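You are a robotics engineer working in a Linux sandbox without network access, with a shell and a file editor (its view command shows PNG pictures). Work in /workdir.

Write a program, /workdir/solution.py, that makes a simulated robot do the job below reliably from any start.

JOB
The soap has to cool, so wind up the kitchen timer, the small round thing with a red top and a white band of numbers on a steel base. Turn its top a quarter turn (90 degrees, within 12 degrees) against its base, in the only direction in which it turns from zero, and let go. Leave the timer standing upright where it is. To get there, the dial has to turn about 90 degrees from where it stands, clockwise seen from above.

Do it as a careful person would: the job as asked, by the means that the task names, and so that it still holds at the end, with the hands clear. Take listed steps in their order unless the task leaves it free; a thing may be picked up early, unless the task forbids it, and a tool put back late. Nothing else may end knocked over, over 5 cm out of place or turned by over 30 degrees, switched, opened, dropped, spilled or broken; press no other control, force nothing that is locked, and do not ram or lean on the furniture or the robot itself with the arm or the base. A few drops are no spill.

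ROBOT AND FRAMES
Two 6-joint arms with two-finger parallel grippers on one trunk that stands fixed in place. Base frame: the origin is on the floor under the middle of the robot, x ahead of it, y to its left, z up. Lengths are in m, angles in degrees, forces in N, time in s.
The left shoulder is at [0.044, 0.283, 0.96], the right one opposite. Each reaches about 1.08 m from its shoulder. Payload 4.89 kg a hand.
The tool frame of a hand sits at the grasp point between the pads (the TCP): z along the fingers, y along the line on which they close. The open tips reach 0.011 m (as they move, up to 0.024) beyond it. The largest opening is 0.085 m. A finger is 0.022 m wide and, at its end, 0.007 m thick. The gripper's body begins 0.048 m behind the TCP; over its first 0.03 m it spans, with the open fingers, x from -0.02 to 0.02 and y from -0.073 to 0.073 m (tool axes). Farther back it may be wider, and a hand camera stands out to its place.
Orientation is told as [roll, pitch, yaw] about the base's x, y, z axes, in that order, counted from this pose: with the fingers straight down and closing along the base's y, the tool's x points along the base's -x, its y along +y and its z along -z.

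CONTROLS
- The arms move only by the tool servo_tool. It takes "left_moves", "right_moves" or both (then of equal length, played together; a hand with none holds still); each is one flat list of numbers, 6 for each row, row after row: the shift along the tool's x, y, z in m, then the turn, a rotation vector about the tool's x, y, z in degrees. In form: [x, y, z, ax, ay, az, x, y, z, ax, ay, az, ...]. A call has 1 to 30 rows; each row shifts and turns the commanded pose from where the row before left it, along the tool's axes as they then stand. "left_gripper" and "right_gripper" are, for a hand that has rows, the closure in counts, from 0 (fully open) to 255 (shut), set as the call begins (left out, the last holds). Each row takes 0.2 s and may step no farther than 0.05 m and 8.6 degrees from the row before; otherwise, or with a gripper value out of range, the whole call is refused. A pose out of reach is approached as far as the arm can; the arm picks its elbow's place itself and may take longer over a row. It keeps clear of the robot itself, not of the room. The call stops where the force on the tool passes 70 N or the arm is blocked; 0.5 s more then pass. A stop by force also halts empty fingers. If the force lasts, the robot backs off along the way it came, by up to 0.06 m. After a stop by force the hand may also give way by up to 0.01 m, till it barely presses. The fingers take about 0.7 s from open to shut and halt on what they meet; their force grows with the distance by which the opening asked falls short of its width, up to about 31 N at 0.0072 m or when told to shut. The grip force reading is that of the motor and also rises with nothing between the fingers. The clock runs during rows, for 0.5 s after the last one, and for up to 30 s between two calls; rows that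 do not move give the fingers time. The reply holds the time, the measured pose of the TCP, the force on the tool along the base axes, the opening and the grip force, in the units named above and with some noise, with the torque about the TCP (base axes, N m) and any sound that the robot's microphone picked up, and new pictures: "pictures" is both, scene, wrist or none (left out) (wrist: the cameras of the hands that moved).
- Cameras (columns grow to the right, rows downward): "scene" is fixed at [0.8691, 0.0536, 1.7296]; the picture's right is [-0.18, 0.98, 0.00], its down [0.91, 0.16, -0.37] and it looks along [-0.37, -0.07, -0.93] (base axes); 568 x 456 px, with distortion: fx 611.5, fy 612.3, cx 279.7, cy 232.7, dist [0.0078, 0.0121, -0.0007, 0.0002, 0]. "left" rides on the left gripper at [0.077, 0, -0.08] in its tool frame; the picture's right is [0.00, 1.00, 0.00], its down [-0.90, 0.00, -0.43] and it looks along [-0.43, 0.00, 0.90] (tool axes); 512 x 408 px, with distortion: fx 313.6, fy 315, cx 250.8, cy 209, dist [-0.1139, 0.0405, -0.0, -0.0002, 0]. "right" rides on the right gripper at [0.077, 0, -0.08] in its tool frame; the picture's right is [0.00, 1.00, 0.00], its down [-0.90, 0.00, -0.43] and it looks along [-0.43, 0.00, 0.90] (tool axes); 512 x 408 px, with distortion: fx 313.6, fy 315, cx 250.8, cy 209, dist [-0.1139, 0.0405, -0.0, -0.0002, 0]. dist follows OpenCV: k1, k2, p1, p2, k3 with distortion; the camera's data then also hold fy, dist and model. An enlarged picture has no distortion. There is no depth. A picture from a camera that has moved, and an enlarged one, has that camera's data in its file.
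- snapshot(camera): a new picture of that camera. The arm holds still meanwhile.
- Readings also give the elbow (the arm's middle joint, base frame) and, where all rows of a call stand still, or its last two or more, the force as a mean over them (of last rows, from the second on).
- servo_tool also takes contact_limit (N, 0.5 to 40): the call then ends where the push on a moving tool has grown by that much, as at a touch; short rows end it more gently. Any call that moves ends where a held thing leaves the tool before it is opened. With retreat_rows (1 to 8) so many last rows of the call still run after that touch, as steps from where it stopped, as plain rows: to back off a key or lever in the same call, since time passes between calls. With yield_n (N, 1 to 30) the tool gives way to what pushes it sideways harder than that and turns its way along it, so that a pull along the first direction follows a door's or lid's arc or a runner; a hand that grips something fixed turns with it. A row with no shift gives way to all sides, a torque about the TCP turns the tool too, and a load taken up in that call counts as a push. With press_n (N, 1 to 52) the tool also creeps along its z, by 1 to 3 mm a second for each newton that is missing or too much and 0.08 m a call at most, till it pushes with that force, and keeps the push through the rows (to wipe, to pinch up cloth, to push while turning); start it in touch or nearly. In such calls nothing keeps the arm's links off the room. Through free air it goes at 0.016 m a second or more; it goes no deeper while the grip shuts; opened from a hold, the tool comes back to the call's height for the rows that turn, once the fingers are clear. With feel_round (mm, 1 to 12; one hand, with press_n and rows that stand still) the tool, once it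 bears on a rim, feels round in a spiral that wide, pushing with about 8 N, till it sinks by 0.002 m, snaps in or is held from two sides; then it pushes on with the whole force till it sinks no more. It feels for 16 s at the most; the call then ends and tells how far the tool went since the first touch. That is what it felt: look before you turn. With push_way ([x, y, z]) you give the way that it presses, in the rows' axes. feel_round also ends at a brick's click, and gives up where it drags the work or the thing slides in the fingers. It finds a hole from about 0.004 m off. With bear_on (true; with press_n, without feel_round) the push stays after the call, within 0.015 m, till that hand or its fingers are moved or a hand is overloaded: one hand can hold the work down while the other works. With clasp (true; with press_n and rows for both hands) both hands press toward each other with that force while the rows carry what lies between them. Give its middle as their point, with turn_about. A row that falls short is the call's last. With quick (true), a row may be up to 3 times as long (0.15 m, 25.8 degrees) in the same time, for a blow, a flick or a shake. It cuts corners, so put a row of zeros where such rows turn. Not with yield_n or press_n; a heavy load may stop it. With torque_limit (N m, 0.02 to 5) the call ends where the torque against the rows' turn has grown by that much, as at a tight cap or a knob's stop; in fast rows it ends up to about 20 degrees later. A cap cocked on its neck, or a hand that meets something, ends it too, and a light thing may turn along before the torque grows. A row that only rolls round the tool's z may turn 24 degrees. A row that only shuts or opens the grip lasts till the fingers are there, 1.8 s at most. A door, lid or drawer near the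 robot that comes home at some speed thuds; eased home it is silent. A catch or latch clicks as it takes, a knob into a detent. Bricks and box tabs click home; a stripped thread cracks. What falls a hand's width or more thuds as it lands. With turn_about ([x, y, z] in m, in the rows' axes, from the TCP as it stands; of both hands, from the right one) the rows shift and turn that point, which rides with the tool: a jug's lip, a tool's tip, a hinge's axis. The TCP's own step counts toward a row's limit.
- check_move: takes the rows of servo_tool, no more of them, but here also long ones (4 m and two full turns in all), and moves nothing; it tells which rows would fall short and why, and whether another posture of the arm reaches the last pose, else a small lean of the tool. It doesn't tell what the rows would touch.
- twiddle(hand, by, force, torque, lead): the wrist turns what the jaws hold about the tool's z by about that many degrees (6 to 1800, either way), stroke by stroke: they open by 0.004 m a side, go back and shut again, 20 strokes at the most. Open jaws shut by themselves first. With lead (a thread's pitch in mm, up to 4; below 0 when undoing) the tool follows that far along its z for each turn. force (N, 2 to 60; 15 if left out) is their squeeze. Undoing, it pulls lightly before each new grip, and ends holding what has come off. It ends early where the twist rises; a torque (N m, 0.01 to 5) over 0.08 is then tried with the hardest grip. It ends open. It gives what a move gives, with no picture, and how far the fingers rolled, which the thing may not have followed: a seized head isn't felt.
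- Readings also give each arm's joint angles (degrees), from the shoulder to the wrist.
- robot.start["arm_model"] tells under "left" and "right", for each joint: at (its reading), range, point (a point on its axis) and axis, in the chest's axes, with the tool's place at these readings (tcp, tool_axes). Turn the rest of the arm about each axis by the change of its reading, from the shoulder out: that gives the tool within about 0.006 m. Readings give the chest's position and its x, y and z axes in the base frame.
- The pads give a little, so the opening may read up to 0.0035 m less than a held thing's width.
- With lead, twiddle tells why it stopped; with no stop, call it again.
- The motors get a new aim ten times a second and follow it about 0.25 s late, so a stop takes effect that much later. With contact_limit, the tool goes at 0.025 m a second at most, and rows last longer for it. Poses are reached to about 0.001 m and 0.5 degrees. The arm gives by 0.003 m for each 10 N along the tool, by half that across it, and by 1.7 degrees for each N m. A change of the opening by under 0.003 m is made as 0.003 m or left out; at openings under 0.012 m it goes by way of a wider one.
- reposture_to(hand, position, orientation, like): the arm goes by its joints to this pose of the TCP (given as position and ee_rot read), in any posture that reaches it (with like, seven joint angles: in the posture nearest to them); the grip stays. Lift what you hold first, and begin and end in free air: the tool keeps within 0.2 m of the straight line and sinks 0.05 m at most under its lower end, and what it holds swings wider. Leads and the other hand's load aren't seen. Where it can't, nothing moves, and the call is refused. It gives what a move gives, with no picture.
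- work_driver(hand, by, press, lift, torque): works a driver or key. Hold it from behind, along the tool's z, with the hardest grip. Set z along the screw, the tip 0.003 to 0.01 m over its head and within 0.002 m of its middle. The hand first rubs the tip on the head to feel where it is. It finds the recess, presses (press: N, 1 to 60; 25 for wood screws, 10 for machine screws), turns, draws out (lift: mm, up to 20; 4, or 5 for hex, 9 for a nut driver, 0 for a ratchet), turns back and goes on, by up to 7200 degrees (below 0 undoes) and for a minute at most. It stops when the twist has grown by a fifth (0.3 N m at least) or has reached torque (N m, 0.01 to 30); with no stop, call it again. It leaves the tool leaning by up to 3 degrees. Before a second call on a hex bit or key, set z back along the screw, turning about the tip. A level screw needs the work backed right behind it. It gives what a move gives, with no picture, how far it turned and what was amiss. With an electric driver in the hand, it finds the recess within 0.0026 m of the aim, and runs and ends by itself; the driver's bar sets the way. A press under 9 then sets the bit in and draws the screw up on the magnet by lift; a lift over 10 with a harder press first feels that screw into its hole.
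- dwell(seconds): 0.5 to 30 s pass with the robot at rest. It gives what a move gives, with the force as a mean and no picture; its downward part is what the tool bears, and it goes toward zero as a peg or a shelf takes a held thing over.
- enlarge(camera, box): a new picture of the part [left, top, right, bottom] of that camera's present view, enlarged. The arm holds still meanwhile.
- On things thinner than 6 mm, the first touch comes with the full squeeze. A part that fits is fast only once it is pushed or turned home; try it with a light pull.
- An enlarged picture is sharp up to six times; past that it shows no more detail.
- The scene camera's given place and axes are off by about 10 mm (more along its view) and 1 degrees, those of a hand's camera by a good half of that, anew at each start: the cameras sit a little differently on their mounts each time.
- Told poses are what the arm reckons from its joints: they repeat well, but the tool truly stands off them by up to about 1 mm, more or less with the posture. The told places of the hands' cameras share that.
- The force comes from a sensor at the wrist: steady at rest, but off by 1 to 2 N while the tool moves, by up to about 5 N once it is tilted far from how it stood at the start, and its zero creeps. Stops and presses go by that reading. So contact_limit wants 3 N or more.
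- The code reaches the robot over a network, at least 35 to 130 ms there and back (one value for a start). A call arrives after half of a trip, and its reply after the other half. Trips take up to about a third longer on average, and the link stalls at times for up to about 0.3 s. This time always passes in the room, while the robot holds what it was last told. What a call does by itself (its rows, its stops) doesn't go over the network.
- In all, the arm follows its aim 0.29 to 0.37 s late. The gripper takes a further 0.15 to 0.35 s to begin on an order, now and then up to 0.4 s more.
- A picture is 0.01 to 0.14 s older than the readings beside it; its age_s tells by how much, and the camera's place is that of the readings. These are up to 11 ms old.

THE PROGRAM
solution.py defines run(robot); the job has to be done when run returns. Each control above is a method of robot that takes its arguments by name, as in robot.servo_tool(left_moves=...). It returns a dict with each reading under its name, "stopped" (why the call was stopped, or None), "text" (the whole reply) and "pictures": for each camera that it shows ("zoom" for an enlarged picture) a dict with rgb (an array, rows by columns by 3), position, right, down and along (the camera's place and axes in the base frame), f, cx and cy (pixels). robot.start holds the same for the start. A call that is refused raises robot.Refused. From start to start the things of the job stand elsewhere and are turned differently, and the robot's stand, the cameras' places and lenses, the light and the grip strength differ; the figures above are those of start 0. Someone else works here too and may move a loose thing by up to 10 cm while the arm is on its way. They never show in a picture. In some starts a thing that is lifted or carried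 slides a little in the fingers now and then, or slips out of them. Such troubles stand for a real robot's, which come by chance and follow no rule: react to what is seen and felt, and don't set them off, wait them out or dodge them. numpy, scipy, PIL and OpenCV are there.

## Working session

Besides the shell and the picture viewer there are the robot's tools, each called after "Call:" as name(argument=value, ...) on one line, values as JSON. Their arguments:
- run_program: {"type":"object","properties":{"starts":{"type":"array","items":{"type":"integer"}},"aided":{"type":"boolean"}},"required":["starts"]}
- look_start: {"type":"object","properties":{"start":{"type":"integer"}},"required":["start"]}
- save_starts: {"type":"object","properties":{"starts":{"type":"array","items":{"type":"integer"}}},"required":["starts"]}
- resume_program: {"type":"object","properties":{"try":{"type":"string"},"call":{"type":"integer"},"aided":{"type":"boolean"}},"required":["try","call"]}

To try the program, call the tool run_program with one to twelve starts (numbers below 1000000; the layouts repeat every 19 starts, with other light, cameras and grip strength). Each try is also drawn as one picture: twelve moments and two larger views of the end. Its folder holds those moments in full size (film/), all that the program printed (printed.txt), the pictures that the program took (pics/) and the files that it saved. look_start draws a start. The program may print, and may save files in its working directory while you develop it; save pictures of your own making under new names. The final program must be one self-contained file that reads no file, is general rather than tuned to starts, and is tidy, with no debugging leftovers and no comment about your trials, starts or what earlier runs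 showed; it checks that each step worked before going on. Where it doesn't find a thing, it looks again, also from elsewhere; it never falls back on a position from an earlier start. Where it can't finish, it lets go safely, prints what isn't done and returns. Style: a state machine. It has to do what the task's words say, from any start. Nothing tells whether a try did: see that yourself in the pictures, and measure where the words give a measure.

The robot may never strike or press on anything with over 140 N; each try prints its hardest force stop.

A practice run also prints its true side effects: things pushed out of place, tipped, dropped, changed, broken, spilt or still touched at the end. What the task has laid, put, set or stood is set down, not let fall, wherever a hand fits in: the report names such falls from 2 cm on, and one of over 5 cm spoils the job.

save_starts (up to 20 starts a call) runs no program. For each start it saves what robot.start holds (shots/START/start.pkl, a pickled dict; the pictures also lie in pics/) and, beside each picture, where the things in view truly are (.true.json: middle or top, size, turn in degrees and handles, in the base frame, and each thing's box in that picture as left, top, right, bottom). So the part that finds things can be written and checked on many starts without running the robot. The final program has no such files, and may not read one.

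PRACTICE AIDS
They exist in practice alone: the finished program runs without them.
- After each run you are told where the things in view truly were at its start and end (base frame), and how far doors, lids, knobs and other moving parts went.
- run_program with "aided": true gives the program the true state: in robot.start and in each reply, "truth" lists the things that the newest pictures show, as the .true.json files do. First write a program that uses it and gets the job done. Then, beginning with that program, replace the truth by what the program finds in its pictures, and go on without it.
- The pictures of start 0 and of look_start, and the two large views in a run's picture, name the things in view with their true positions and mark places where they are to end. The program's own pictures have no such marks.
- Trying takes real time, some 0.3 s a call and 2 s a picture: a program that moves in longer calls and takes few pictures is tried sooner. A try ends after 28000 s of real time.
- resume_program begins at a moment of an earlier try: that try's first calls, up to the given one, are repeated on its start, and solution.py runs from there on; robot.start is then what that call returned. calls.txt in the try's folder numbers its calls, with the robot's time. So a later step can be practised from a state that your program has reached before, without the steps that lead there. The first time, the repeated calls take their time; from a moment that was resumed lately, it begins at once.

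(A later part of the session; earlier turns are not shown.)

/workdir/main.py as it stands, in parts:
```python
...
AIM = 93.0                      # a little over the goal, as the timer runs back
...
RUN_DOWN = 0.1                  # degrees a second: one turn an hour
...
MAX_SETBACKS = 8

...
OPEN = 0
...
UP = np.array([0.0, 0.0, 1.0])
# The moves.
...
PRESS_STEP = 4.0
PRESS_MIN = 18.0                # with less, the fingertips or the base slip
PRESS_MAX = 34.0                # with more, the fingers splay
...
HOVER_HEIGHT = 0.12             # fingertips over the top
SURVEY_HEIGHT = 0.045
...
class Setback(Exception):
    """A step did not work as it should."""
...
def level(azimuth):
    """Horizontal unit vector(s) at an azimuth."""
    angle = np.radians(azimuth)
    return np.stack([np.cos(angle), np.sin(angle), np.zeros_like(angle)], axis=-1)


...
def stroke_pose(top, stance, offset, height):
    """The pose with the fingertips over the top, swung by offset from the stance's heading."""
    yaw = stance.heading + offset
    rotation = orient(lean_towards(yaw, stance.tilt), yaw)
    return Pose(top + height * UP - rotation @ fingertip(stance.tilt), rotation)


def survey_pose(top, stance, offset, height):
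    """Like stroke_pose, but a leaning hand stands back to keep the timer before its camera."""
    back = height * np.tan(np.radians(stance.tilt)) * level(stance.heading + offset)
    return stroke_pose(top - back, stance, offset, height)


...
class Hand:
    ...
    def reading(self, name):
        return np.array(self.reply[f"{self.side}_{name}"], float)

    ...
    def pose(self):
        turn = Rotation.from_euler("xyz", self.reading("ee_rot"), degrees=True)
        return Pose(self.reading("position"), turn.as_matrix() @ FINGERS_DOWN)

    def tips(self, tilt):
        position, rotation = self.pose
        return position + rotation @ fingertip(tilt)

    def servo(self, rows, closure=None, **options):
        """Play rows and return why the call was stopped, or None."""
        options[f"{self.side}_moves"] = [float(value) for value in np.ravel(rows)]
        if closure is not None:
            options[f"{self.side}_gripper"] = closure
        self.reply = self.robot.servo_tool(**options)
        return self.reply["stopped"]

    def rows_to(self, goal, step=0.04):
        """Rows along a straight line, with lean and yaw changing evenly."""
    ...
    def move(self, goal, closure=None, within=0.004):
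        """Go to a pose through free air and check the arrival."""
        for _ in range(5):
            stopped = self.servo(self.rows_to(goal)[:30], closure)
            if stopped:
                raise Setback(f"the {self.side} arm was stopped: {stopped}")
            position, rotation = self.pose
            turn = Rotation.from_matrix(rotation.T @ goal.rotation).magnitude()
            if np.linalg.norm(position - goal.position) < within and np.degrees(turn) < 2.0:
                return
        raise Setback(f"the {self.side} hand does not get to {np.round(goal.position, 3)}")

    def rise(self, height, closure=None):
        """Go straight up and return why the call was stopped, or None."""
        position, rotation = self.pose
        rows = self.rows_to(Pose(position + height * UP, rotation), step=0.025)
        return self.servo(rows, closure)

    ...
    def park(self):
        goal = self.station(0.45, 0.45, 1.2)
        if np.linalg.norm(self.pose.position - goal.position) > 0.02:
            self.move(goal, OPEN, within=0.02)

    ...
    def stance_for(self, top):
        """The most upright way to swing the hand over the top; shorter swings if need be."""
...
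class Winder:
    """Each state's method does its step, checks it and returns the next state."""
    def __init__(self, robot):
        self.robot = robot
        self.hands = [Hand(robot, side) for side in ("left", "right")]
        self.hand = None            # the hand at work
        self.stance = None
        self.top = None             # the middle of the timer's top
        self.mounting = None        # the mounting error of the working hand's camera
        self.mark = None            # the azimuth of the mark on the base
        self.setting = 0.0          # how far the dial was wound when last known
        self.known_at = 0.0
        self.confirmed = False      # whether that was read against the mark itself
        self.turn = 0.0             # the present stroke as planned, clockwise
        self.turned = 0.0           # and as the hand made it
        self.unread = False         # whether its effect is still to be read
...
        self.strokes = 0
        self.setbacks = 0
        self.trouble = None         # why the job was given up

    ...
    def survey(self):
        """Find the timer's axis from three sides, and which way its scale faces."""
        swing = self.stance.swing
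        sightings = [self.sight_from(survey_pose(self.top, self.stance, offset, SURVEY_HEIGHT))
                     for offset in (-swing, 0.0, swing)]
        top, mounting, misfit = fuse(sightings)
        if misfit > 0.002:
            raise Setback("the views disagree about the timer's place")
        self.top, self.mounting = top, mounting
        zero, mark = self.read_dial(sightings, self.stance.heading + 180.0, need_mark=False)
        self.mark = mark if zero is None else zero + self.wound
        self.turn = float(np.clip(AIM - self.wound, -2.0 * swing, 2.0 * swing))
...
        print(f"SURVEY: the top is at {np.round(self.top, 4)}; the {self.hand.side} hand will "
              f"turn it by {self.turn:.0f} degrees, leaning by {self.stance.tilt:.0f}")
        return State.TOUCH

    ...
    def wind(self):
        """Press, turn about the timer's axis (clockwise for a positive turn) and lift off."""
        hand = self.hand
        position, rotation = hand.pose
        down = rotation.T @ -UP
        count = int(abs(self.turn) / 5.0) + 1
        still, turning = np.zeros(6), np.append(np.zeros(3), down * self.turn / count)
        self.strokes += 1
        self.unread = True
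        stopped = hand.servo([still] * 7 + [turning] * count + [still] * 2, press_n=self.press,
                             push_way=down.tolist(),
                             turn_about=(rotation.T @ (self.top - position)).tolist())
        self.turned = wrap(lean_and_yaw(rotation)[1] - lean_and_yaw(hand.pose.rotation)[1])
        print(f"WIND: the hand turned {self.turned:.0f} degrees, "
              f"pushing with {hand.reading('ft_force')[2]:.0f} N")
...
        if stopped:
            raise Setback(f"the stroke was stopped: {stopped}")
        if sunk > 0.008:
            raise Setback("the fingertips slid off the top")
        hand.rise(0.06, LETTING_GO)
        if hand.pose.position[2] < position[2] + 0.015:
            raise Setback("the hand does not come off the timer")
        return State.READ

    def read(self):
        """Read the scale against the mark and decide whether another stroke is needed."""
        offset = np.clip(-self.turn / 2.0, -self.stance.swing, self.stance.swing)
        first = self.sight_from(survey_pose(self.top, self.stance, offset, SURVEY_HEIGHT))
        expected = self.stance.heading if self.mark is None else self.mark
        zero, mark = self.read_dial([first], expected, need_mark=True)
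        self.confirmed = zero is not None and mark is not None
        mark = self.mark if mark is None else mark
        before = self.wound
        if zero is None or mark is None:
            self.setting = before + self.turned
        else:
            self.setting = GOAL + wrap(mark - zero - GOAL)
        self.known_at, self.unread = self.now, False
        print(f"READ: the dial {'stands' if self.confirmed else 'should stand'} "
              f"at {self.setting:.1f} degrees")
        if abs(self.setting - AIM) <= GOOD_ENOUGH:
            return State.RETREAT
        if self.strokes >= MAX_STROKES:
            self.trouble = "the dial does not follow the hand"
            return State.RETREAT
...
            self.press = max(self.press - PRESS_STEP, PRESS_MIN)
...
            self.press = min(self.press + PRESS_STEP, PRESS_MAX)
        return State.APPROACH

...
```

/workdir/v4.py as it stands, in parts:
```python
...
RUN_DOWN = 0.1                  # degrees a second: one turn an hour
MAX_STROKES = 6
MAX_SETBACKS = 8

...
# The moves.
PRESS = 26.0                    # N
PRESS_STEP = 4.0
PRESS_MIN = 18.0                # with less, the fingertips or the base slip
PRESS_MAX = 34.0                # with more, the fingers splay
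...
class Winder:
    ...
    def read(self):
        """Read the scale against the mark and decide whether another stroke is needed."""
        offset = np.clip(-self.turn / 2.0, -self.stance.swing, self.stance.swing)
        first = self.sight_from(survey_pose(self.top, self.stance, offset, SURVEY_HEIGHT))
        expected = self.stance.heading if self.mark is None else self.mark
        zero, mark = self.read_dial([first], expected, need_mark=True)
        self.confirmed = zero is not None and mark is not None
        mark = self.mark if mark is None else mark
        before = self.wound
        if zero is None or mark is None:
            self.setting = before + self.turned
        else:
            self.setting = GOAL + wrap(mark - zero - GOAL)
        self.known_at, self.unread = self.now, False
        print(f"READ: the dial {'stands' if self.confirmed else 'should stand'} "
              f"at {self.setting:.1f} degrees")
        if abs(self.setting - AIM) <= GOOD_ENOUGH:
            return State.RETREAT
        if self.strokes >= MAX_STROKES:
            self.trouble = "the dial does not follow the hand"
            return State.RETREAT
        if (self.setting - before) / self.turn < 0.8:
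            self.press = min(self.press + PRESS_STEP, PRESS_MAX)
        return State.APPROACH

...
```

Call:
run_program(starts=[205,1022,1076,1114,203], aided=true)

```text
start 205: the program ran to its end; ended at 132 s after 48 calls; force stops 0; side effects: none; picture: runs/017_start205/film.png
truly, at the start (base frame, m): dial middle [0.819, 0.086, 0.948], turned to 0.0 degrees (shut 0.0, open 355.0); kitchen timer middle [0.819, 0.086, 0.917], turned -26.0 degrees
truly, at the end (base frame, m): dial middle [0.82, 0.086, 0.948], turned to 124.5 degrees (shut 0.0, open 355.0)
truly, parts that move: dial turns from 0 (shut) to 355 (open) degrees: 0 at the start, 0 to 227.1 on the way, 124.5 at the end; kitchen scale tare button slides from 0 (shut) to 2 (open) mm: -0 at the start, -0 to -0 on the way, -0 at the end
Stance(heading=np.float64(-23.761956221482446), tilt=15.0, swing=48.0)
26N 5/row x1: TOTAL 51.1 base -26.0 -26.0 | 51.1/89.9 z-3.1 g26.9 gf5 F25 roll0.7 tq-0.02
26N 2/row x3: TOTAL 88.9 base -26.0 -26.0 | 29.4/29.7 z-0.5 g26.5 gf2 F25 roll0.1 tq0.08 | 29.7/30.1 z-0.6 g26.9 gf3 F27 roll-0.1 tq0.07 | 29.8/30.1 z-0.5 g26.5 gf3 F26 roll0.5 tq0.06
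21N 5/row x1: TOTAL 89.1 base -26.0 -26.0 | 89.1/89.8 z-0.4 g26.5 gf2 F21 roll0.4 tq0.06
26N 5/row x1: TOTAL -77.3 base -26.0 -26.0 | -77.3/-90.1 z-0.6 g21.6 gf0 F27 roll-0.1 tq-0.02
21N 2/row x3: TOTAL -75.2 base -26.0 -26.0 | -19.9/-29.7 z-0.5 g23.9 gf2 F23 roll0.1 tq-0.01 | -28.6/-30.1 z-0.5 g23.9 gf2 F22 roll0.4 tq-0.12 | -26.7/-29.9 z-0.5 g23.9 gf2 F22 roll0.2 tq-0.10
26N 5/row x6: TOTAL 86.3 base -26.0 -26.0 | 12.1/14.5 z-0.6 g24.4 gf3 F28 roll-0.4 tq0.09 | 15.0/15.2 z-0.7 g23.9 gf2 F27 roll-0.1 tq0.08 | 14.8/15.1 z-0.8 g23.9 gf3 F26 roll-0.2 tq0.08 | 14.6/14.8 z-0.5 g23.9 gf3 F26 roll-0.2 tq0.09 | 14.7/14.9 z-0.8 g23.9 gf3 F28 roll0.0 tq0.12 | 15.1/15.3 z-0.7 g23.9 gf3 F26 roll-0.1 tq0.07
30N 2/row x3: TOTAL -32.9 base -26.0 -25.0 | -25.2/-29.6 z-1.7 g27.1 gf5 F28 roll0.2 tq-0.00 | -7.7/-30.2 z-6.4 g31.3 gf10 F27 roll0.2 tq-0.03

start 1022: the program ran to its end; ended at 134 s after 49 calls; force stops 0; side effects: none; picture: runs/017_start1022/film.png
truly, at the start (base frame, m): dial middle [0.819, 0.086, 0.948], turned to 0.0 degrees (shut 0.0, open 355.0); kitchen timer middle [0.819, 0.086, 0.917], turned -26.0 degrees
truly, at the end (base frame, m): dial middle [0.819, 0.086, 0.948], turned to 129.6 degrees (shut 0.0, open 355.0)
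truly, parts that move: dial turns from 0 (shut) to 355 (open) degrees: 0 at the start, 0 to 214.1 on the way, 129.6 at the end; kitchen scale tare button slides from 0 (shut) to 2 (open) mm: -0 at the start, -0 to -0 on the way, -0 at the end
Stance(heading=np.float64(-23.7536031738834), tilt=15.0, swing=48.0)
26N 5/row x1: TOTAL 64.0 base -26.0 -26.0 | 64.0/89.6 z-0.7 g23.2 gf2 F26 roll0.3 tq0.13
26N 2/row x3: TOTAL 73.7 base -26.0 -28.0 | 25.1/29.5 z-0.2 g22.4 gf2 F26 roll-0.1 tq0.18 | 22.9/30.1 z-0.4 g22.4 gf2 F26 roll0.0 tq0.14 | 25.7/30.0 z-0.5 g22.4 gf2 F27 roll-0.1 tq0.10
21N 5/row x1: TOTAL 49.0 base -28.0 -29.0 | 49.0/89.6 z-0.2 g22.7 gf2 F22 roll0.0 tq0.01
26N 5/row x1: TOTAL -39.1 base -29.0 -29.0 | -39.1/-89.9 z-1.3 g25.3 gf4 F25 roll-0.3 tq-0.08
21N 2/row x3: TOTAL -1.5 base -29.0 -27.0 | -1.1/-29.6 z-0.7 g24.0 gf3 F20 roll0.3 tq-0.06 | -0.2/-30.0 z-1.3 g24.3 gf3 F22 roll0.6 tq-0.09 | -0.2/-30.5 z-2.0 g23.2 gf4 F24 roll0.3 tq0.02
26N 5/row x6: TOTAL 72.3 base -27.0 -27.0 | 14.2/14.7 z-0.4 g25.9 gf6 F25 roll0.1 tq0.00 | 14.2/14.5 z-0.2 g22.7 gf2 F26 roll-0.1 tq0.19 | 10.0/15.2 z-0.3 g23.2 gf2 F26 roll-0.2 tq0.15 | 12.7/14.9 z-0.4 g23.2 gf3 F26 roll-0.1 tq0.19 | 10.5/14.7 z-0.2 g23.2 gf3 F25 roll-0.2 tq0.14 | 10.7/15.2 z-0.4 g23.2 gf2 F26 roll-0.2 tq0.11
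30N 2/row x3: TOTAL -83.1 base -27.0 -27.0 | -24.9/-29.3 z-0.3 g22.7 gf2 F29 roll0.3 tq-0.15 | -29.2/-30.0 z-0.4 g22.7 gf3 F30 roll0.3 tq-0.17 | -29.0/-30.3 z-0.4 g22.7 gf2 F29 roll0.2 tq-0.14

start 1076: the program ran to its end; ended at 128 s after 49 calls; force stops 0; side effects: none; picture: runs/017_start1076/film.png
truly, at the start (base frame, m): dial middle [0.911, 0.039, 0.948], turned to 0.0 degrees (shut 0.0, open 355.0); kitchen scale tare button middle [0.974, 0.28, 0.919], slid to -0.0 (shut 0.0, open 0.002); kitchen scale middle [1.06, 0.335, 0.909], turned -90.0 degrees; kitchen timer middle [0.911, 0.039, 0.917], turned 166.0 degrees
truly, at the end (base frame, m): dial middle [0.912, 0.038, 0.948], turned to 83.9 degrees (shut 0.0, open 355.0)
truly, parts that move: dial turns from 0 (shut) to 355 (open) degrees: 0 at the start, 0 to 260.3 on the way, 83.9 at the end; kitchen scale tare button slides from 0 (shut) to 2 (open) mm: -0 at the start, -0 to -0 on the way, -0 at the end
Stance(heading=np.float64(-24.128029002219964), tilt=35.0, swing=48.0)
26N 5/row x1: TOTAL 88.2 base 166.0 166.0 | 88.2/89.8 z-0.4 g26.2 gf2 F26 roll0.3 tq0.04
26N 2/row x3: TOTAL 85.6 base 166.0 165.0 | 29.3/29.6 z-0.6 g26.2 gf2 F26 roll-0.2 tq0.15 | 27.1/30.1 z-0.5 g22.4 gf1 F25 roll-0.2 tq-0.03 | 29.2/30.2 z-0.3 g22.7 gf2 F26 roll-0.6 tq-0.01
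21N 5/row x1: TOTAL 88.4 base 165.0 165.0 | 88.4/90.1 z-0.3 g26.2 gf1 F21 roll0.5 tq0.04
26N 5/row x1: TOTAL -88.7 base 165.0 165.0 | -88.7/-90.2 z-0.2 g26.2 gf2 F27 roll-0.5 tq-0.00
21N 2/row x3: TOTAL -87.6 base 165.0 165.0 | -29.2/-29.6 z-0.4 g25.9 gf1 F21 roll0.2 tq-0.25 | -29.1/-30.0 z-0.5 g25.9 gf1 F22 roll0.1 tq-0.15 | -29.3/-30.0 z-0.5 g25.9 gf1 F21 roll0.2 tq0.02
26N 5/row x6: TOTAL 86.1 base 165.0 164.0 | 13.0/15.0 z-0.1 g22.4 gf2 F24 roll-0.2 tq0.08 | 14.3/14.7 z-0.2 g22.0 gf1 F25 roll-0.2 tq0.14 | 14.7/14.9 z-0.1 g22.0 gf2 F27 roll-0.3 tq0.09 | 14.6/15.0 z-0.2 g22.0 gf2 F26 roll-0.5 tq0.09 | 14.8/15.1 z-0.1 g22.4 gf3 F28 roll-0.4 tq0.02 | 14.7/15.2 z-0.1 g22.4 gf2 F27 roll-0.6 tq0.01
30N 2/row x3: TOTAL -83.0 base 164.0 165.0 | -24.7/-29.5 z-0.5 g24.8 gf3 F30 roll0.3 tq-0.13 | -29.2/-30.2 z-0.4 g24.8 gf3 F29 roll0.6 tq-0.07 | -29.1/-30.2 z-0.6 g24.8 gf2 F30 roll0.8 tq0.03

start 1114: the program ran to its end; ended at 136 s after 49 calls; force stops 0; side effects: none; picture: runs/017_start1114/film.png
truly, at the start (base frame, m): dial middle [0.911, 0.039, 0.948], turned to 0.0 degrees (shut 0.0, open 355.0); kitchen scale tare button middle [0.974, 0.28, 0.919], slid to -0.0 (shut 0.0, open 0.002); kitchen timer middle [0.911, 0.039, 0.917], turned 166.0 degrees
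truly, at the end (base frame, m): dial middle [0.912, 0.039, 0.948], turned to 84.1 degrees (shut 0.0, open 355.0)
truly, parts that move: dial turns from 0 (shut) to 355 (open) degrees: 0 at the start, 0 to 246.5 on the way, 84.1 at the end; kitchen scale tare button slides from 0 (shut) to 2 (open) mm: -0 at the start, -0 to -0 on the way, -0 at the end
Stance(heading=np.float64(-24.119908211595135), tilt=35.0, swing=48.0)
26N 5/row x1: TOTAL 82.4 base 166.0 166.0 | 82.4/90.3 z-0.5 g22.8 gf2 F26 roll0.3 tq0.21
26N 2/row x3: TOTAL 81.3 base 166.0 163.0 | 23.5/29.5 z-0.9 g26.1 gf2 F25 roll-0.1 tq0.33 | 28.8/29.9 z-0.9 g26.1 gf3 F27 roll-0.4 tq0.27 | 29.0/30.2 z-0.8 g26.1 gf2 F26 roll-0.5 tq0.17
21N 5/row x1: TOTAL 84.4 base 163.0 162.0 | 84.4/90.1 z-0.5 g26.7 gf0 F22 roll0.4 tq0.06
26N 5/row x1: TOTAL -73.1 base 162.0 163.0 | -73.1/-90.4 z-1.3 g28.8 gf10 F31 roll-0.6 tq0.14
21N 2/row x3: TOTAL -86.9 base 163.0 164.0 | -28.7/-29.6 z-0.4 g26.1 gf2 F21 roll0.2 tq-0.06 | -29.0/-30.0 z-0.4 g26.1 gf1 F21 roll0.2 tq0.02 | -29.2/-30.2 z-0.5 g26.4 gf3 F22 roll0.6 tq-0.01
26N 5/row x6: TOTAL 76.2 base 164.0 164.0 | 14.4/14.8 z-0.4 g22.5 gf7 F25 roll-0.3 tq0.33 | 13.2/14.8 z-1.1 g29.1 gf3 F25 roll-0.4 tq0.14 | 11.6/15.0 z-2.3 g36.3 gf4 F24 roll-0.5 tq0.12 | 12.7/15.0 z-0.4 g21.3 gf4 F27 roll-0.4 tq0.14 | 10.9/15.0 z-0.6 g22.8 gf5 F26 roll-1.0 tq0.13 | 13.4/15.1 z-0.9 g22.8 gf3 F28 roll-1.0 tq0.07
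30N 2/row x3: TOTAL -75.2 base 164.0 166.0 | -19.4/-29.7 z-1.0 g24.3 gf4 F30 roll0.5 tq0.04 | -27.7/-30.0 z-0.9 g24.9 gf4 F30 roll0.7 tq0.02 | -28.1/-30.1 z-0.7 g24.9 gf4 F31 roll1.0 tq0.10

start 203: the program ran to its end; ended at 127 s after 49 calls; force stops 0; side effects: none; picture: runs/017_start203/film.png
truly, at the start (base frame, m): dial middle [0.825, -0.091, 0.948], turned to 0.0 degrees (shut 0.0, open 355.0); kitchen timer middle [0.825, -0.091, 0.917], turned -162.0 degrees; kitchen scale tare button middle [0.924, 0.23, 0.919], slid to -0.0 (shut 0.0, open 0.002)
truly, at the end (base frame, m): dial middle [0.827, -0.092, 0.948], turned to 61.7 degrees (shut 0.0, open 355.0)
truly, parts that move: dial turns from 0 (shut) to 355 (open) degrees: 0 at the start, 0 to 250.8 on the way, 61.7 at the end; kitchen scale tare button slides from 0 (shut) to 2 (open) mm: -0 at the start, -0 to -0 on the way, -0 at the end
Stance(heading=np.float64(23.27566022092731), tilt=15.0, swing=48.0)
26N 5/row x1: TOTAL 84.3 base -162.0 -163.0 | 84.3/89.7 z-0.2 g22.7 gf4 F26 roll0.5 tq0.10
26N 2/row x3: TOTAL 80.9 base -163.0 -165.0 | 23.9/29.5 z-0.6 g23.5 gf3 F26 roll-0.1 tq0.17 | 28.2/29.7 z-0.8 g23.5 gf3 F26 roll-0.1 tq0.13 | 28.8/30.2 z-0.8 g23.5 gf3 F26 roll-0.0 tq0.08
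21N 5/row x1: TOTAL 87.4 base -165.0 -165.0 | 87.4/89.8 z-0.4 g26.3 gf2 F21 roll0.3 tq0.13
26N 5/row x1: TOTAL -87.8 base -165.0 -165.0 | -87.8/-89.9 z-0.7 g26.3 gf3 F27 roll-0.2 tq-0.07
21N 2/row x3: TOTAL -86.2 base -165.0 -164.0 | -29.1/-29.6 z-0.1 g26.0 gf2 F20 roll0.1 tq-0.11 | -29.1/-29.8 z-0.2 g26.3 gf3 F20 roll0.2 tq-0.11 | -28.0/-30.4 z-0.0 g26.3 gf3 F20 roll0.3 tq-0.08
26N 5/row x6: TOTAL 70.9 base -164.0 -165.0 | 12.8/14.6 z-0.7 g26.0 gf4 F26 roll-0.2 tq0.05 | 3.1/1.2 z-0.2 g25.5 gf0 F1 roll-0.3 tq0.03 STOP | 10.4/14.2 z-0.6 g26.0 gf3 F25 roll-0.2 tq0.20 | 14.7/14.8 z-0.6 g26.3 gf3 F25 roll-0.4 tq0.18 | 15.1/15.2 z-0.7 g26.3 gf4 F26 roll-0.4 tq0.18 | 14.8/14.9 z-0.7 g26.3 gf4 F26 roll-0.5 tq0.14
30N 2/row x3: TOTAL -82.8 base -165.0 -165.0 | -27.6/-29.5 z-0.7 g26.0 gf4 F29 roll0.0 tq-0.13 | -26.4/-30.1 z-0.5 g22.7 gf4 F30 roll-0.1 tq-0.14 | -28.8/-30.3 z-0.7 g22.7 gf3 F30 roll0.4 tq-0.09
```

```bash
cd /workdir && cp main.py solution.py
```

```text
(no output)
```

```bash
cd /workdir && cp main.py v4.py && python3 - <<'EOF'
s=open('main.py').read()
def rep(a,b):
    global s
    assert s.count(a)==1,a
    s=s.replace(a,b)
rep("MAX_STROKES = 6\n","MAX_STROKES = 8\n")
rep("""PRESS = 26.0                    # N
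PRESS_STEP = 4.0
""","""PRESS_UPRIGHT = 26.0            # N
PRESS_LEANING = 22.0            # on their edges, the fingertips give way sooner
PRESS_STEP = 4.0
""")
rep("""PRESS_MAX = 34.0                # with more, the fingers splay
""","""PRESS_MAX = 34.0                # with more, the fingers splay
USUAL_LAG = 8.0                 # degrees of a stroke that the dial may miss without a slip
""")
rep("""        self.press = PRESS
""","""        self.press = None           # the push of a stroke
        self.gave_way = False       # whether the fingers sank under it
""")
rep("""        self.turn = float(np.clip(AIM - self.wound, -2.0 * swing, 2.0 * swing))
""","""        self.turn = float(np.clip(AIM - self.wound, -2.0 * swing, 2.0 * swing))
        if self.press is None:
            self.press = PRESS_LEANING if self.stance.tilt else PRESS_UPRIGHT
""")
rep("""        if stopped:
            raise Setback(f"the stroke was stopped: {stopped}")
        if hand.pose.position[2] < position[2] - 0.008:
            self.press = max(self.press - PRESS_STEP, PRESS_MIN)
            raise Setback("the fingertips slid off the top")
""","""        sunk = position[2] - hand.pose.position[2]
        self.gave_way = sunk > 0.002
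        if stopped:
            raise Setback(f"the stroke was stopped: {stopped}")
        if sunk > 0.008:
            raise Setback("the fingertips slid off the top")
""")
rep("""        if (self.setting - before) / self.turn < 0.8:
            self.press = min(self.press + PRESS_STEP, PRESS_MAX)
""","""        if self.gave_way:
            self.press = max(self.press - PRESS_STEP, PRESS_MIN)
        elif abs(before + self.turned - self.setting) > USUAL_LAG:
            self.press = min(self.press + PRESS_STEP, PRESS_MAX)
""")
open('main.py','w').write(s)
EOF
diff v4.py main.py; cp main.py solution.py; python3 -c "import solution"; awk 'length>100' solution.py
```

```text
27c27
< MAX_STROKES = 6
---
> MAX_STROKES = 8
61c61,62
< PRESS = 26.0                    # N
---
> PRESS_UPRIGHT = 26.0            # N
> PRESS_LEANING = 22.0            # on their edges, the fingertips give way sooner
64a66
> USUAL_LAG = 8.0                 # degrees of a stroke that the dial may miss without a slip
515c517,518
<         self.press = PRESS
---
>         self.press = None           # the push of a stroke
>         self.gave_way = False       # whether the fingers sank under it
640a644,645
>         if self.press is None:
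>             self.press = PRESS_LEANING if self.stance.tilt else PRESS_UPRIGHT
680a686,687
>         sunk = position[2] - hand.pose.position[2]
>         self.gave_way = sunk > 0.002
683,684c690
<         if hand.pose.position[2] < position[2] - 0.008:
<             self.press = max(self.press - PRESS_STEP, PRESS_MIN)
---
>         if sunk > 0.008:
712c718,720
<         if (self.setting - before) / self.turn < 0.8:
---
>         if self.gave_way:
>             self.press = max(self.press - PRESS_STEP, PRESS_MIN)
>         elif abs(before + self.turned - self.setting) > USUAL_LAG:
    "0": [(5, 0), (8, 1), (10, 3), (10, 7), (8, 9), (5, 10), (2, 9), (0, 7), (0, 3), (2, 1), (5, 0)],
```

Call:
run_program(starts=[1022,1076,7745,3301,205,1114,203,1041,201,208], aided=false)

```text
start 1022: the program ran to its end; ended at 195 s after 148 calls; force stops 0; side effects: none; picture: runs/018_start1022/film.png
truly, at the start (base frame, m): dial middle [0.819, 0.086, 0.948], turned to 0.0 degrees (shut 0.0, open 355.0); kitchen timer middle [0.819, 0.086, 0.917], turned -26.0 degrees
truly, at the end (base frame, m): dial middle [0.819, 0.086, 0.948], turned to 86.2 degrees (shut 0.0, open 355.0)
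truly, parts that move: dial turns from 0 (shut) to 355 (open) degrees: 0 at the start, 0 to 87.5 on the way, 86.2 at the end; kitchen scale tare button slides from 0 (shut) to 2 (open) mm: -0 at the start, -0 to -0 on the way, -0 at the end
FIND: the scene camera sees the timer at [0.834 0.084 0.963]
SURVEY: the top is at [0.819  0.0871 0.9576]; the left hand will turn it by 93 degrees, leaning by 15
WIND: the hand turned 93 degrees, pushing with 20 N
READ: the dial stands at 16.0 degrees
SURVEY: the top is at [0.8193 0.087  0.9578]; the left hand will turn it by 78 degrees, leaning by 15
WIND: the hand turned 78 degrees, pushing with 17 N
READ: the dial stands at 25.5 degrees
SURVEY: the top is at [0.8191 0.0869 0.9577]; the left hand will turn it by 69 degrees, leaning by 15
WIND: the hand turned 69 degrees, pushing with 20 N
READ: the dial stands at 33.5 degrees
SURVEY: the top is at [0.819  0.0873 0.9579]; the left hand will turn it by 61 degrees, leaning by 15
WIND: the hand turned 60 degrees, pushing with 26 N
READ: the dial stands at 80.0 degrees
SURVEY: the top is at [0.8189 0.0871 0.9577]; the left hand will turn it by 14 degrees, leaning by 15
WIND: the hand turned 14 degrees, pushing with 28 N
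READ: the dial stands at 80.0 degrees
SURVEY: the top is at [0.819  0.0874 0.9579]; the left hand will turn it by 14 degrees, leaning by 15
WIND: the hand turned 14 degrees, pushing with 35 N
READ: the dial stands at 87.5 degrees
Done: the timer is wound to 87 degrees.

start 1076: the program ran to its end; ended at 33 s after 28 calls; force stops 0; side effects: none; picture: runs/018_start1076/film.png
truly, at the start (base frame, m): dial middle [0.911, 0.039, 0.948], turned to 0.0 degrees (shut 0.0, open 355.0); kitchen scale tare button middle [0.974, 0.28, 0.919], slid to -0.0 (shut 0.0, open 0.002); kitchen scale middle [1.06, 0.335, 0.909], turned -90.0 degrees; kitchen timer middle [0.911, 0.039, 0.917], turned 166.0 degrees
truly, at the end (base frame, m): dial middle [0.911, 0.039, 0.948], turned to 91.1 degrees (shut 0.0, open 355.0)
truly, parts that move: dial turns from 0 (shut) to 355 (open) degrees: 0 at the start, 0 to 91.9 on the way, 91.1 at the end; kitchen scale tare button slides from 0 (shut) to 2 (open) mm: -0 at the start, -0 to -0 on the way, -0 at the end
FIND: the scene camera sees the timer at [0.904 0.023 0.954]
SURVEY: the top is at [0.9102 0.0389 0.9587]; the left hand will turn it by 93 degrees, leaning by 25
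WIND: the hand turned 93 degrees, pushing with 22 N
READ: the dial stands at 91.0 degrees
Done: the timer is wound to 91 degrees.

start 7745: the program ran to its end; ended at 34 s after 28 calls; force stops 0; side effects: none; picture: runs/018_start7745/film.png
truly, at the start (base frame, m): dial middle [0.911, 0.039, 0.948], turned to 0.0 degrees (shut 0.0, open 355.0)
truly, at the end (base frame, m): dial middle [0.911, 0.039, 0.948], turned to 87.9 degrees (shut 0.0, open 355.0)
truly, parts that move: dial turns from 0 (shut) to 355 (open) degrees: 0 at the start, 0 to 88.8 on the way, 87.9 at the end; kitchen scale tare button slides from 0 (shut) to 2 (open) mm: -0 at the start, -0 to -0 on the way, -0 at the end
FIND: the scene camera sees the timer at [0.926 0.018 0.965]
SURVEY: the top is at [0.9113 0.0378 0.9595]; the left hand will turn it by 93 degrees, leaning by 35
WIND: the hand turned 93 degrees, pushing with 23 N
READ: the dial stands at 88.5 degrees
Done: the timer is wound to 88 degrees.

start 3301: the program ran to its end; ended at 111 s after 91 calls; force stops 0; side effects: none; picture: runs/018_start3301/film.png
truly, at the start (base frame, m): dial middle [0.878, -0.081, 0.948], turned to 0.0 degrees (shut 0.0, open 355.0)
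truly, at the end (base frame, m): dial middle [0.878, -0.081, 0.948], turned to 89.8 degrees (shut 0.0, open 355.0)
truly, parts that move: dial turns from 0 (shut) to 355 (open) degrees: 0 at the start, 0 to 90.9 on the way, 89.8 at the end; kitchen scale tare button slides from 0 (shut) to 2 (open) mm: -0 at the start, -0 to -0 on the way, -0 at the end
FIND: the scene camera sees the timer at [ 0.884 -0.085  0.936]
SURVEY: the top is at [ 0.8781 -0.0808  0.969 ]; the right hand will turn it by 93 degrees, leaning by 15
WIND: the hand turned 93 degrees, pushing with 18 N
READ: the dial stands at 4.2 degrees
SURVEY: the top is at [ 0.8783 -0.081   0.9686]; the right hand will turn it by 90 degrees, leaning by 15
WIND: the hand turned 90 degrees, pushing with 18 N
READ: the dial stands at 16.2 degrees
SURVEY: the top is at [ 0.8784 -0.0808  0.9689]; the right hand will turn it by 78 degrees, leaning by 15
WIND: the hand turned 78 degrees, pushing with 21 N
READ: the dial stands at 84.5 degrees
SURVEY: the top is at [ 0.8782 -0.0809  0.9688]; the right hand will turn it by 9 degrees, leaning by 15
WIND: the hand turned 9 degrees, pushing with 22 N
READ: the dial stands at 90.8 degrees
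Done: the timer is wound to 90 degrees.

start 205: the program ran to its end; ended at 39 s after 28 calls; force stops 0; side effects: none; picture: runs/018_start205/film.png
truly, at the start (base frame, m): dial middle [0.819, 0.086, 0.948], turned to 0.0 degrees (shut 0.0, open 355.0); kitchen timer middle [0.819, 0.086, 0.917], turned -26.0 degrees
truly, at the end (base frame, m): dial middle [0.819, 0.086, 0.948], turned to 91.0 degrees (shut 0.0, open 355.0)
truly, parts that move: dial turns from 0 (shut) to 355 (open) degrees: 0 at the start, 0 to 92.3 on the way, 91 at the end; kitchen scale tare button slides from 0 (shut) to 2 (open) mm: -0 at the start, -0 to -0 on the way, -0 at the end
FIND: the scene camera sees the timer at [0.834 0.088 0.951]
SURVEY: the top is at [0.8185 0.0859 0.9683]; the left hand will turn it by 93 degrees, leaning by 15
WIND: the hand turned 93 degrees, pushing with 23 N
READ: the dial stands at 91.8 degrees
Done: the timer is wound to 91 degrees.

start 1114: the program ran to its end; ended at 63 s after 52 calls; force stops 0; side effects: none; picture: runs/018_start1114/film.png
truly, at the start (base frame, m): dial middle [0.911, 0.039, 0.948], turned to 0.0 degrees (shut 0.0, open 355.0); kitchen scale tare button middle [0.974, 0.28, 0.919], slid to -0.0 (shut 0.0, open 0.002); kitchen timer middle [0.911, 0.039, 0.917], turned 166.0 degrees
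truly, at the end (base frame, m): dial middle [0.911, 0.039, 0.948], turned to 87.6 degrees (shut 0.0, open 355.0)
truly, parts that move: dial turns from 0 (shut) to 355 (open) degrees: 0 at the start, 0 to 89 on the way, 87.6 at the end; kitchen scale tare button slides from 0 (shut) to 2 (open) mm: -0 at the start, -0 to -0 on the way, -0 at the end
FIND: the scene camera sees the timer at [0.892 0.037 0.944]
SURVEY: the top is at [0.9116 0.0384 0.9572]; the left hand will turn it by 93 degrees, leaning by 35
WIND: the hand turned 93 degrees, pushing with 22 N
READ: the dial stands at 77.0 degrees
SURVEY: the top is at [0.9117 0.0381 0.957 ]; the left hand will turn it by 17 degrees, leaning by 35
WIND: the hand turned 17 degrees, pushing with 25 N
READ: the dial stands at 88.5 degrees
Done: the timer is wound to 88 degrees.

start 203: the program ran to its end; ended at 62 s after 49 calls; force stops 0; side effects: none; picture: runs/018_start203/film.png
truly, at the start (base frame, m): dial middle [0.825, -0.091, 0.948], turned to 0.0 degrees (shut 0.0, open 355.0); kitchen timer middle [0.825, -0.091, 0.917], turned -162.0 degrees; kitchen scale tare button middle [0.924, 0.23, 0.919], slid to -0.0 (shut 0.0, open 0.002)
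truly, at the end (base frame, m): dial middle [0.826, -0.092, 0.948], turned to 88.4 degrees (shut 0.0, open 355.0)
truly, parts that move: dial turns from 0 (shut) to 355 (open) degrees: 0 at the start, 0 to 89.7 on the way, 88.4 at the end; kitchen scale tare button slides from 0 (shut) to 2 (open) mm: -0 at the start, -0 to -0 on the way, -0 at the end
FIND: the scene camera sees the timer at [ 0.825 -0.093  0.959]
SURVEY: the top is at [ 0.8253 -0.0917  0.9611]; the right hand will turn it by 93 degrees, leaning by 15
WIND: the hand turned 93 degrees, pushing with 22 N
READ: the dial stands at 79.2 degrees
SURVEY: the top is at [ 0.8263 -0.092   0.9613]; the right hand will turn it by 15 degrees, leaning by 15
WIND: the hand turned 14 degrees, pushing with 25 N
READ: the dial stands at 89.0 degrees
Done: the timer is wound to 89 degrees.

start 1041: the program ran to its end; ended at 38 s after 28 calls; force stops 0; side effects: none; picture: runs/018_start1041/film.png
truly, at the start (base frame, m): dial middle [0.819, 0.086, 0.948], turned to 0.0 degrees (shut 0.0, open 355.0); kitchen timer middle [0.819, 0.086, 0.917], turned -26.0 degrees
truly, at the end (base frame, m): dial middle [0.819, 0.086, 0.948], turned to 91.3 degrees (shut 0.0, open 355.0)
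truly, parts that move: dial turns from 0 (shut) to 355 (open) degrees: 0 at the start, 0 to 92.7 on the way, 91.3 at the end; kitchen scale tare button slides from 0 (shut) to 2 (open) mm: -0 at the start, -0 to -0 on the way, -0 at the end
FIND: the scene camera sees the timer at [0.828 0.074 0.948]
SURVEY: the top is at [0.819  0.0869 0.9573]; the left hand will turn it by 93 degrees, leaning by 15
WIND: the hand turned 93 degrees, pushing with 21 N
READ: the dial stands at 92.5 degrees
Done: the timer is wound to 92 degrees.

start 201: the program ran to its end; ended at 40 s after 28 calls; force stops 0; side effects: none; picture: runs/018_start201/film.png
truly, at the start (base frame, m): dial middle [0.786, 0.148, 0.948], turned to 0.0 degrees (shut 0.0, open 355.0); kitchen timer middle [0.786, 0.148, 0.917], turned 112.0 degrees
truly, at the end (base frame, m): dial middle [0.786, 0.148, 0.948], turned to 89.0 degrees (shut 0.0, open 355.0)
truly, parts that move: dial turns from 0 (shut) to 355 (open) degrees: 0 at the start, 0 to 90.4 on the way, 89 at the end; kitchen scale tare button slides from 0 (shut) to 2 (open) mm: -0 at the start, -0 to -0 on the way, -0 at the end
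FIND: the scene camera sees the timer at [0.792 0.152 0.961]
SURVEY: the top is at [0.7851 0.1486 0.9577]; the left hand will turn it by 93 degrees, leaning by 0
WIND: the hand turned 92 degrees, pushing with 26 N
READ: the dial stands at 90.0 degrees
Done: the timer is wound to 89 degrees.

start 208: the program ran to its end; ended at 37 s after 28 calls; force stops 0; side effects: none; picture: runs/018_start208/film.png
truly, at the start (base frame, m): dial middle [0.9, -0.096, 0.948], turned to 0.0 degrees (shut 0.0, open 355.0); kitchen timer middle [0.9, -0.096, 0.917], turned -178.0 degrees
truly, at the end (base frame, m): dial middle [0.9, -0.096, 0.948], turned to 91.3 degrees (shut 0.0, open 355.0)
truly, parts that move: dial turns from 0 (shut) to 355 (open) degrees: 0 at the start, 0 to 92.5 on the way, 91.3 at the end; kitchen scale tare button slides from 0 (shut) to 2 (open) mm: -0 at the start, -0 to -0 on the way, -0 at the end
FIND: the scene camera sees the timer at [ 0.897 -0.093  0.956]
SURVEY: the top is at [ 0.8998 -0.096   0.9693]; the right hand will turn it by 93 degrees, leaning by 15
WIND: the hand turned 93 degrees, pushing with 23 N
READ: the dial stands at 91.8 degrees
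Done: the timer is wound to 91 degrees.
```

```bash
cd /workdir && cp main.py v5.py && cp v4.py main.py && cat > exp10.py <<'EOF'
def truth(reply):
    d={t['name']:t for t in reply['truth']}
    return np.array(d['dial']['centre'][:2]+[0.962]),d['dial']['now'],d.get('kitchen timer',{}).get('yaw')
def run(robot):
    w=Winder(robot)
    top,_,_=truth(robot.start)
    hand,other=sorted(w.hands,key=lambda h:abs(h.model.foot[1]-top[1]))
    other.park()
    st=hand.stance_for(top);print(st)
    hand.move(survey_pose(top,st,0,HOVER_HEIGHT),OPEN)
    for closure,F,off,sgn in ((135,26,0,1),(135,26,.0015,1),(135,22,0,1),(135,30,0,-1),(122,26,0,-1),(122,26,.0015,1),(165,26,0,-1),(165,26,.0015,1)):
        aim=top+off*level(st.heading+90)
        hand.move(stroke_pose(aim,st,45*sgn,0.035),closure)
        hand.move(stroke_pose(aim,st,45*sgn,0.012),within=0.002)
        hand.servo(hand.rows_to(stroke_pose(aim,st,45*sgn,-0.02),step=0.002),contact_limit=4.0,pictures='wrist')
        t0,prev,y0=truth(hand.reply)
        z0=hand.tips(st.tilt)[2];g0=hand.reading('finger_gap')
        p,R=hand.pose;down=R.T@-UP
        s=hand.servo([np.zeros(6)]*7+[np.append(np.zeros(3),down*5*sgn)]*18+[np.zeros(6)]*2,press_n=F,push_way=down.tolist(),turn_about=(R.T@(aim-p)).tolist(),pictures='wrist')
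        t,now,y=truth(hand.reply);z=hand.tips(st.tilt)[2]
        print('c%d %dN off%.1f: %.1f'%(closure,F,off*1000,now-prev),'base',y-y0,'shift %.0f'%(np.linalg.norm(t-t0)*1000),'z %.1f>%.1f g %.1f>%.1f F%.0f%s'%((z0-.962)*1000,(z-.962)*1000,g0*1000,hand.reading('finger_gap')*1000,hand.reading('ft_force')[2],' STOP' if s else ''))
        hand.rise(0.05,closure-23)
        top=t
    hand.park()
EOF
cat main.py exp10.py > solution.py; cat t_plan.py | head -30
```

```text
import pickle,time,numpy as np,solution as S
class R: pass
for n in (0,11):
  r=R();r.start=pickle.load(open(f'shots/{n}/start.pkl','rb'))
  hs=[S.Hand(r,s) for s in ('left','right')]
  print(hs[0].camera_place,hs[1].camera_place)
  for xy in [(0.66,0.38),(0.68,-0.21),(0.748,0.021),(0.803,0.017),(0.825,-0.091),(0.878,-0.081),(0.911,0.039),(0.95,0.0),(1.0,0.0)]:
    top=np.array([*xy,0.962]);h=min(hs,key=lambda h:abs(h.model.foot[1]-top[1]))
    t=time.time();st=h.stance_for(top);t=time.time()-t;o=[];tm=0
    for az in range(0,360,30):
        t0=time.time();p=h.viewpoint(top,az);tm=max(tm,time.time()-t0)
        o.append('  -  ' if p is None else '%.2f/%d'%(S.facing(top,p.position+p.rotation@h.camera_place,az),round(np.linalg.norm(S.lean_and_yaw(p.rotation)[0]))))
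    print(xy,st and np.round(st),'%.1fs %.1fs'%(t,tm),*o)
for h in hs: print([h.model.reaches(h.station(a,b,1.25,10.)) for a,b in ((0.62, 0.45), (0.62, 0.1), (0.76, 0.25))],h.model.reaches(h.station(.45,.45,1.2)))
```

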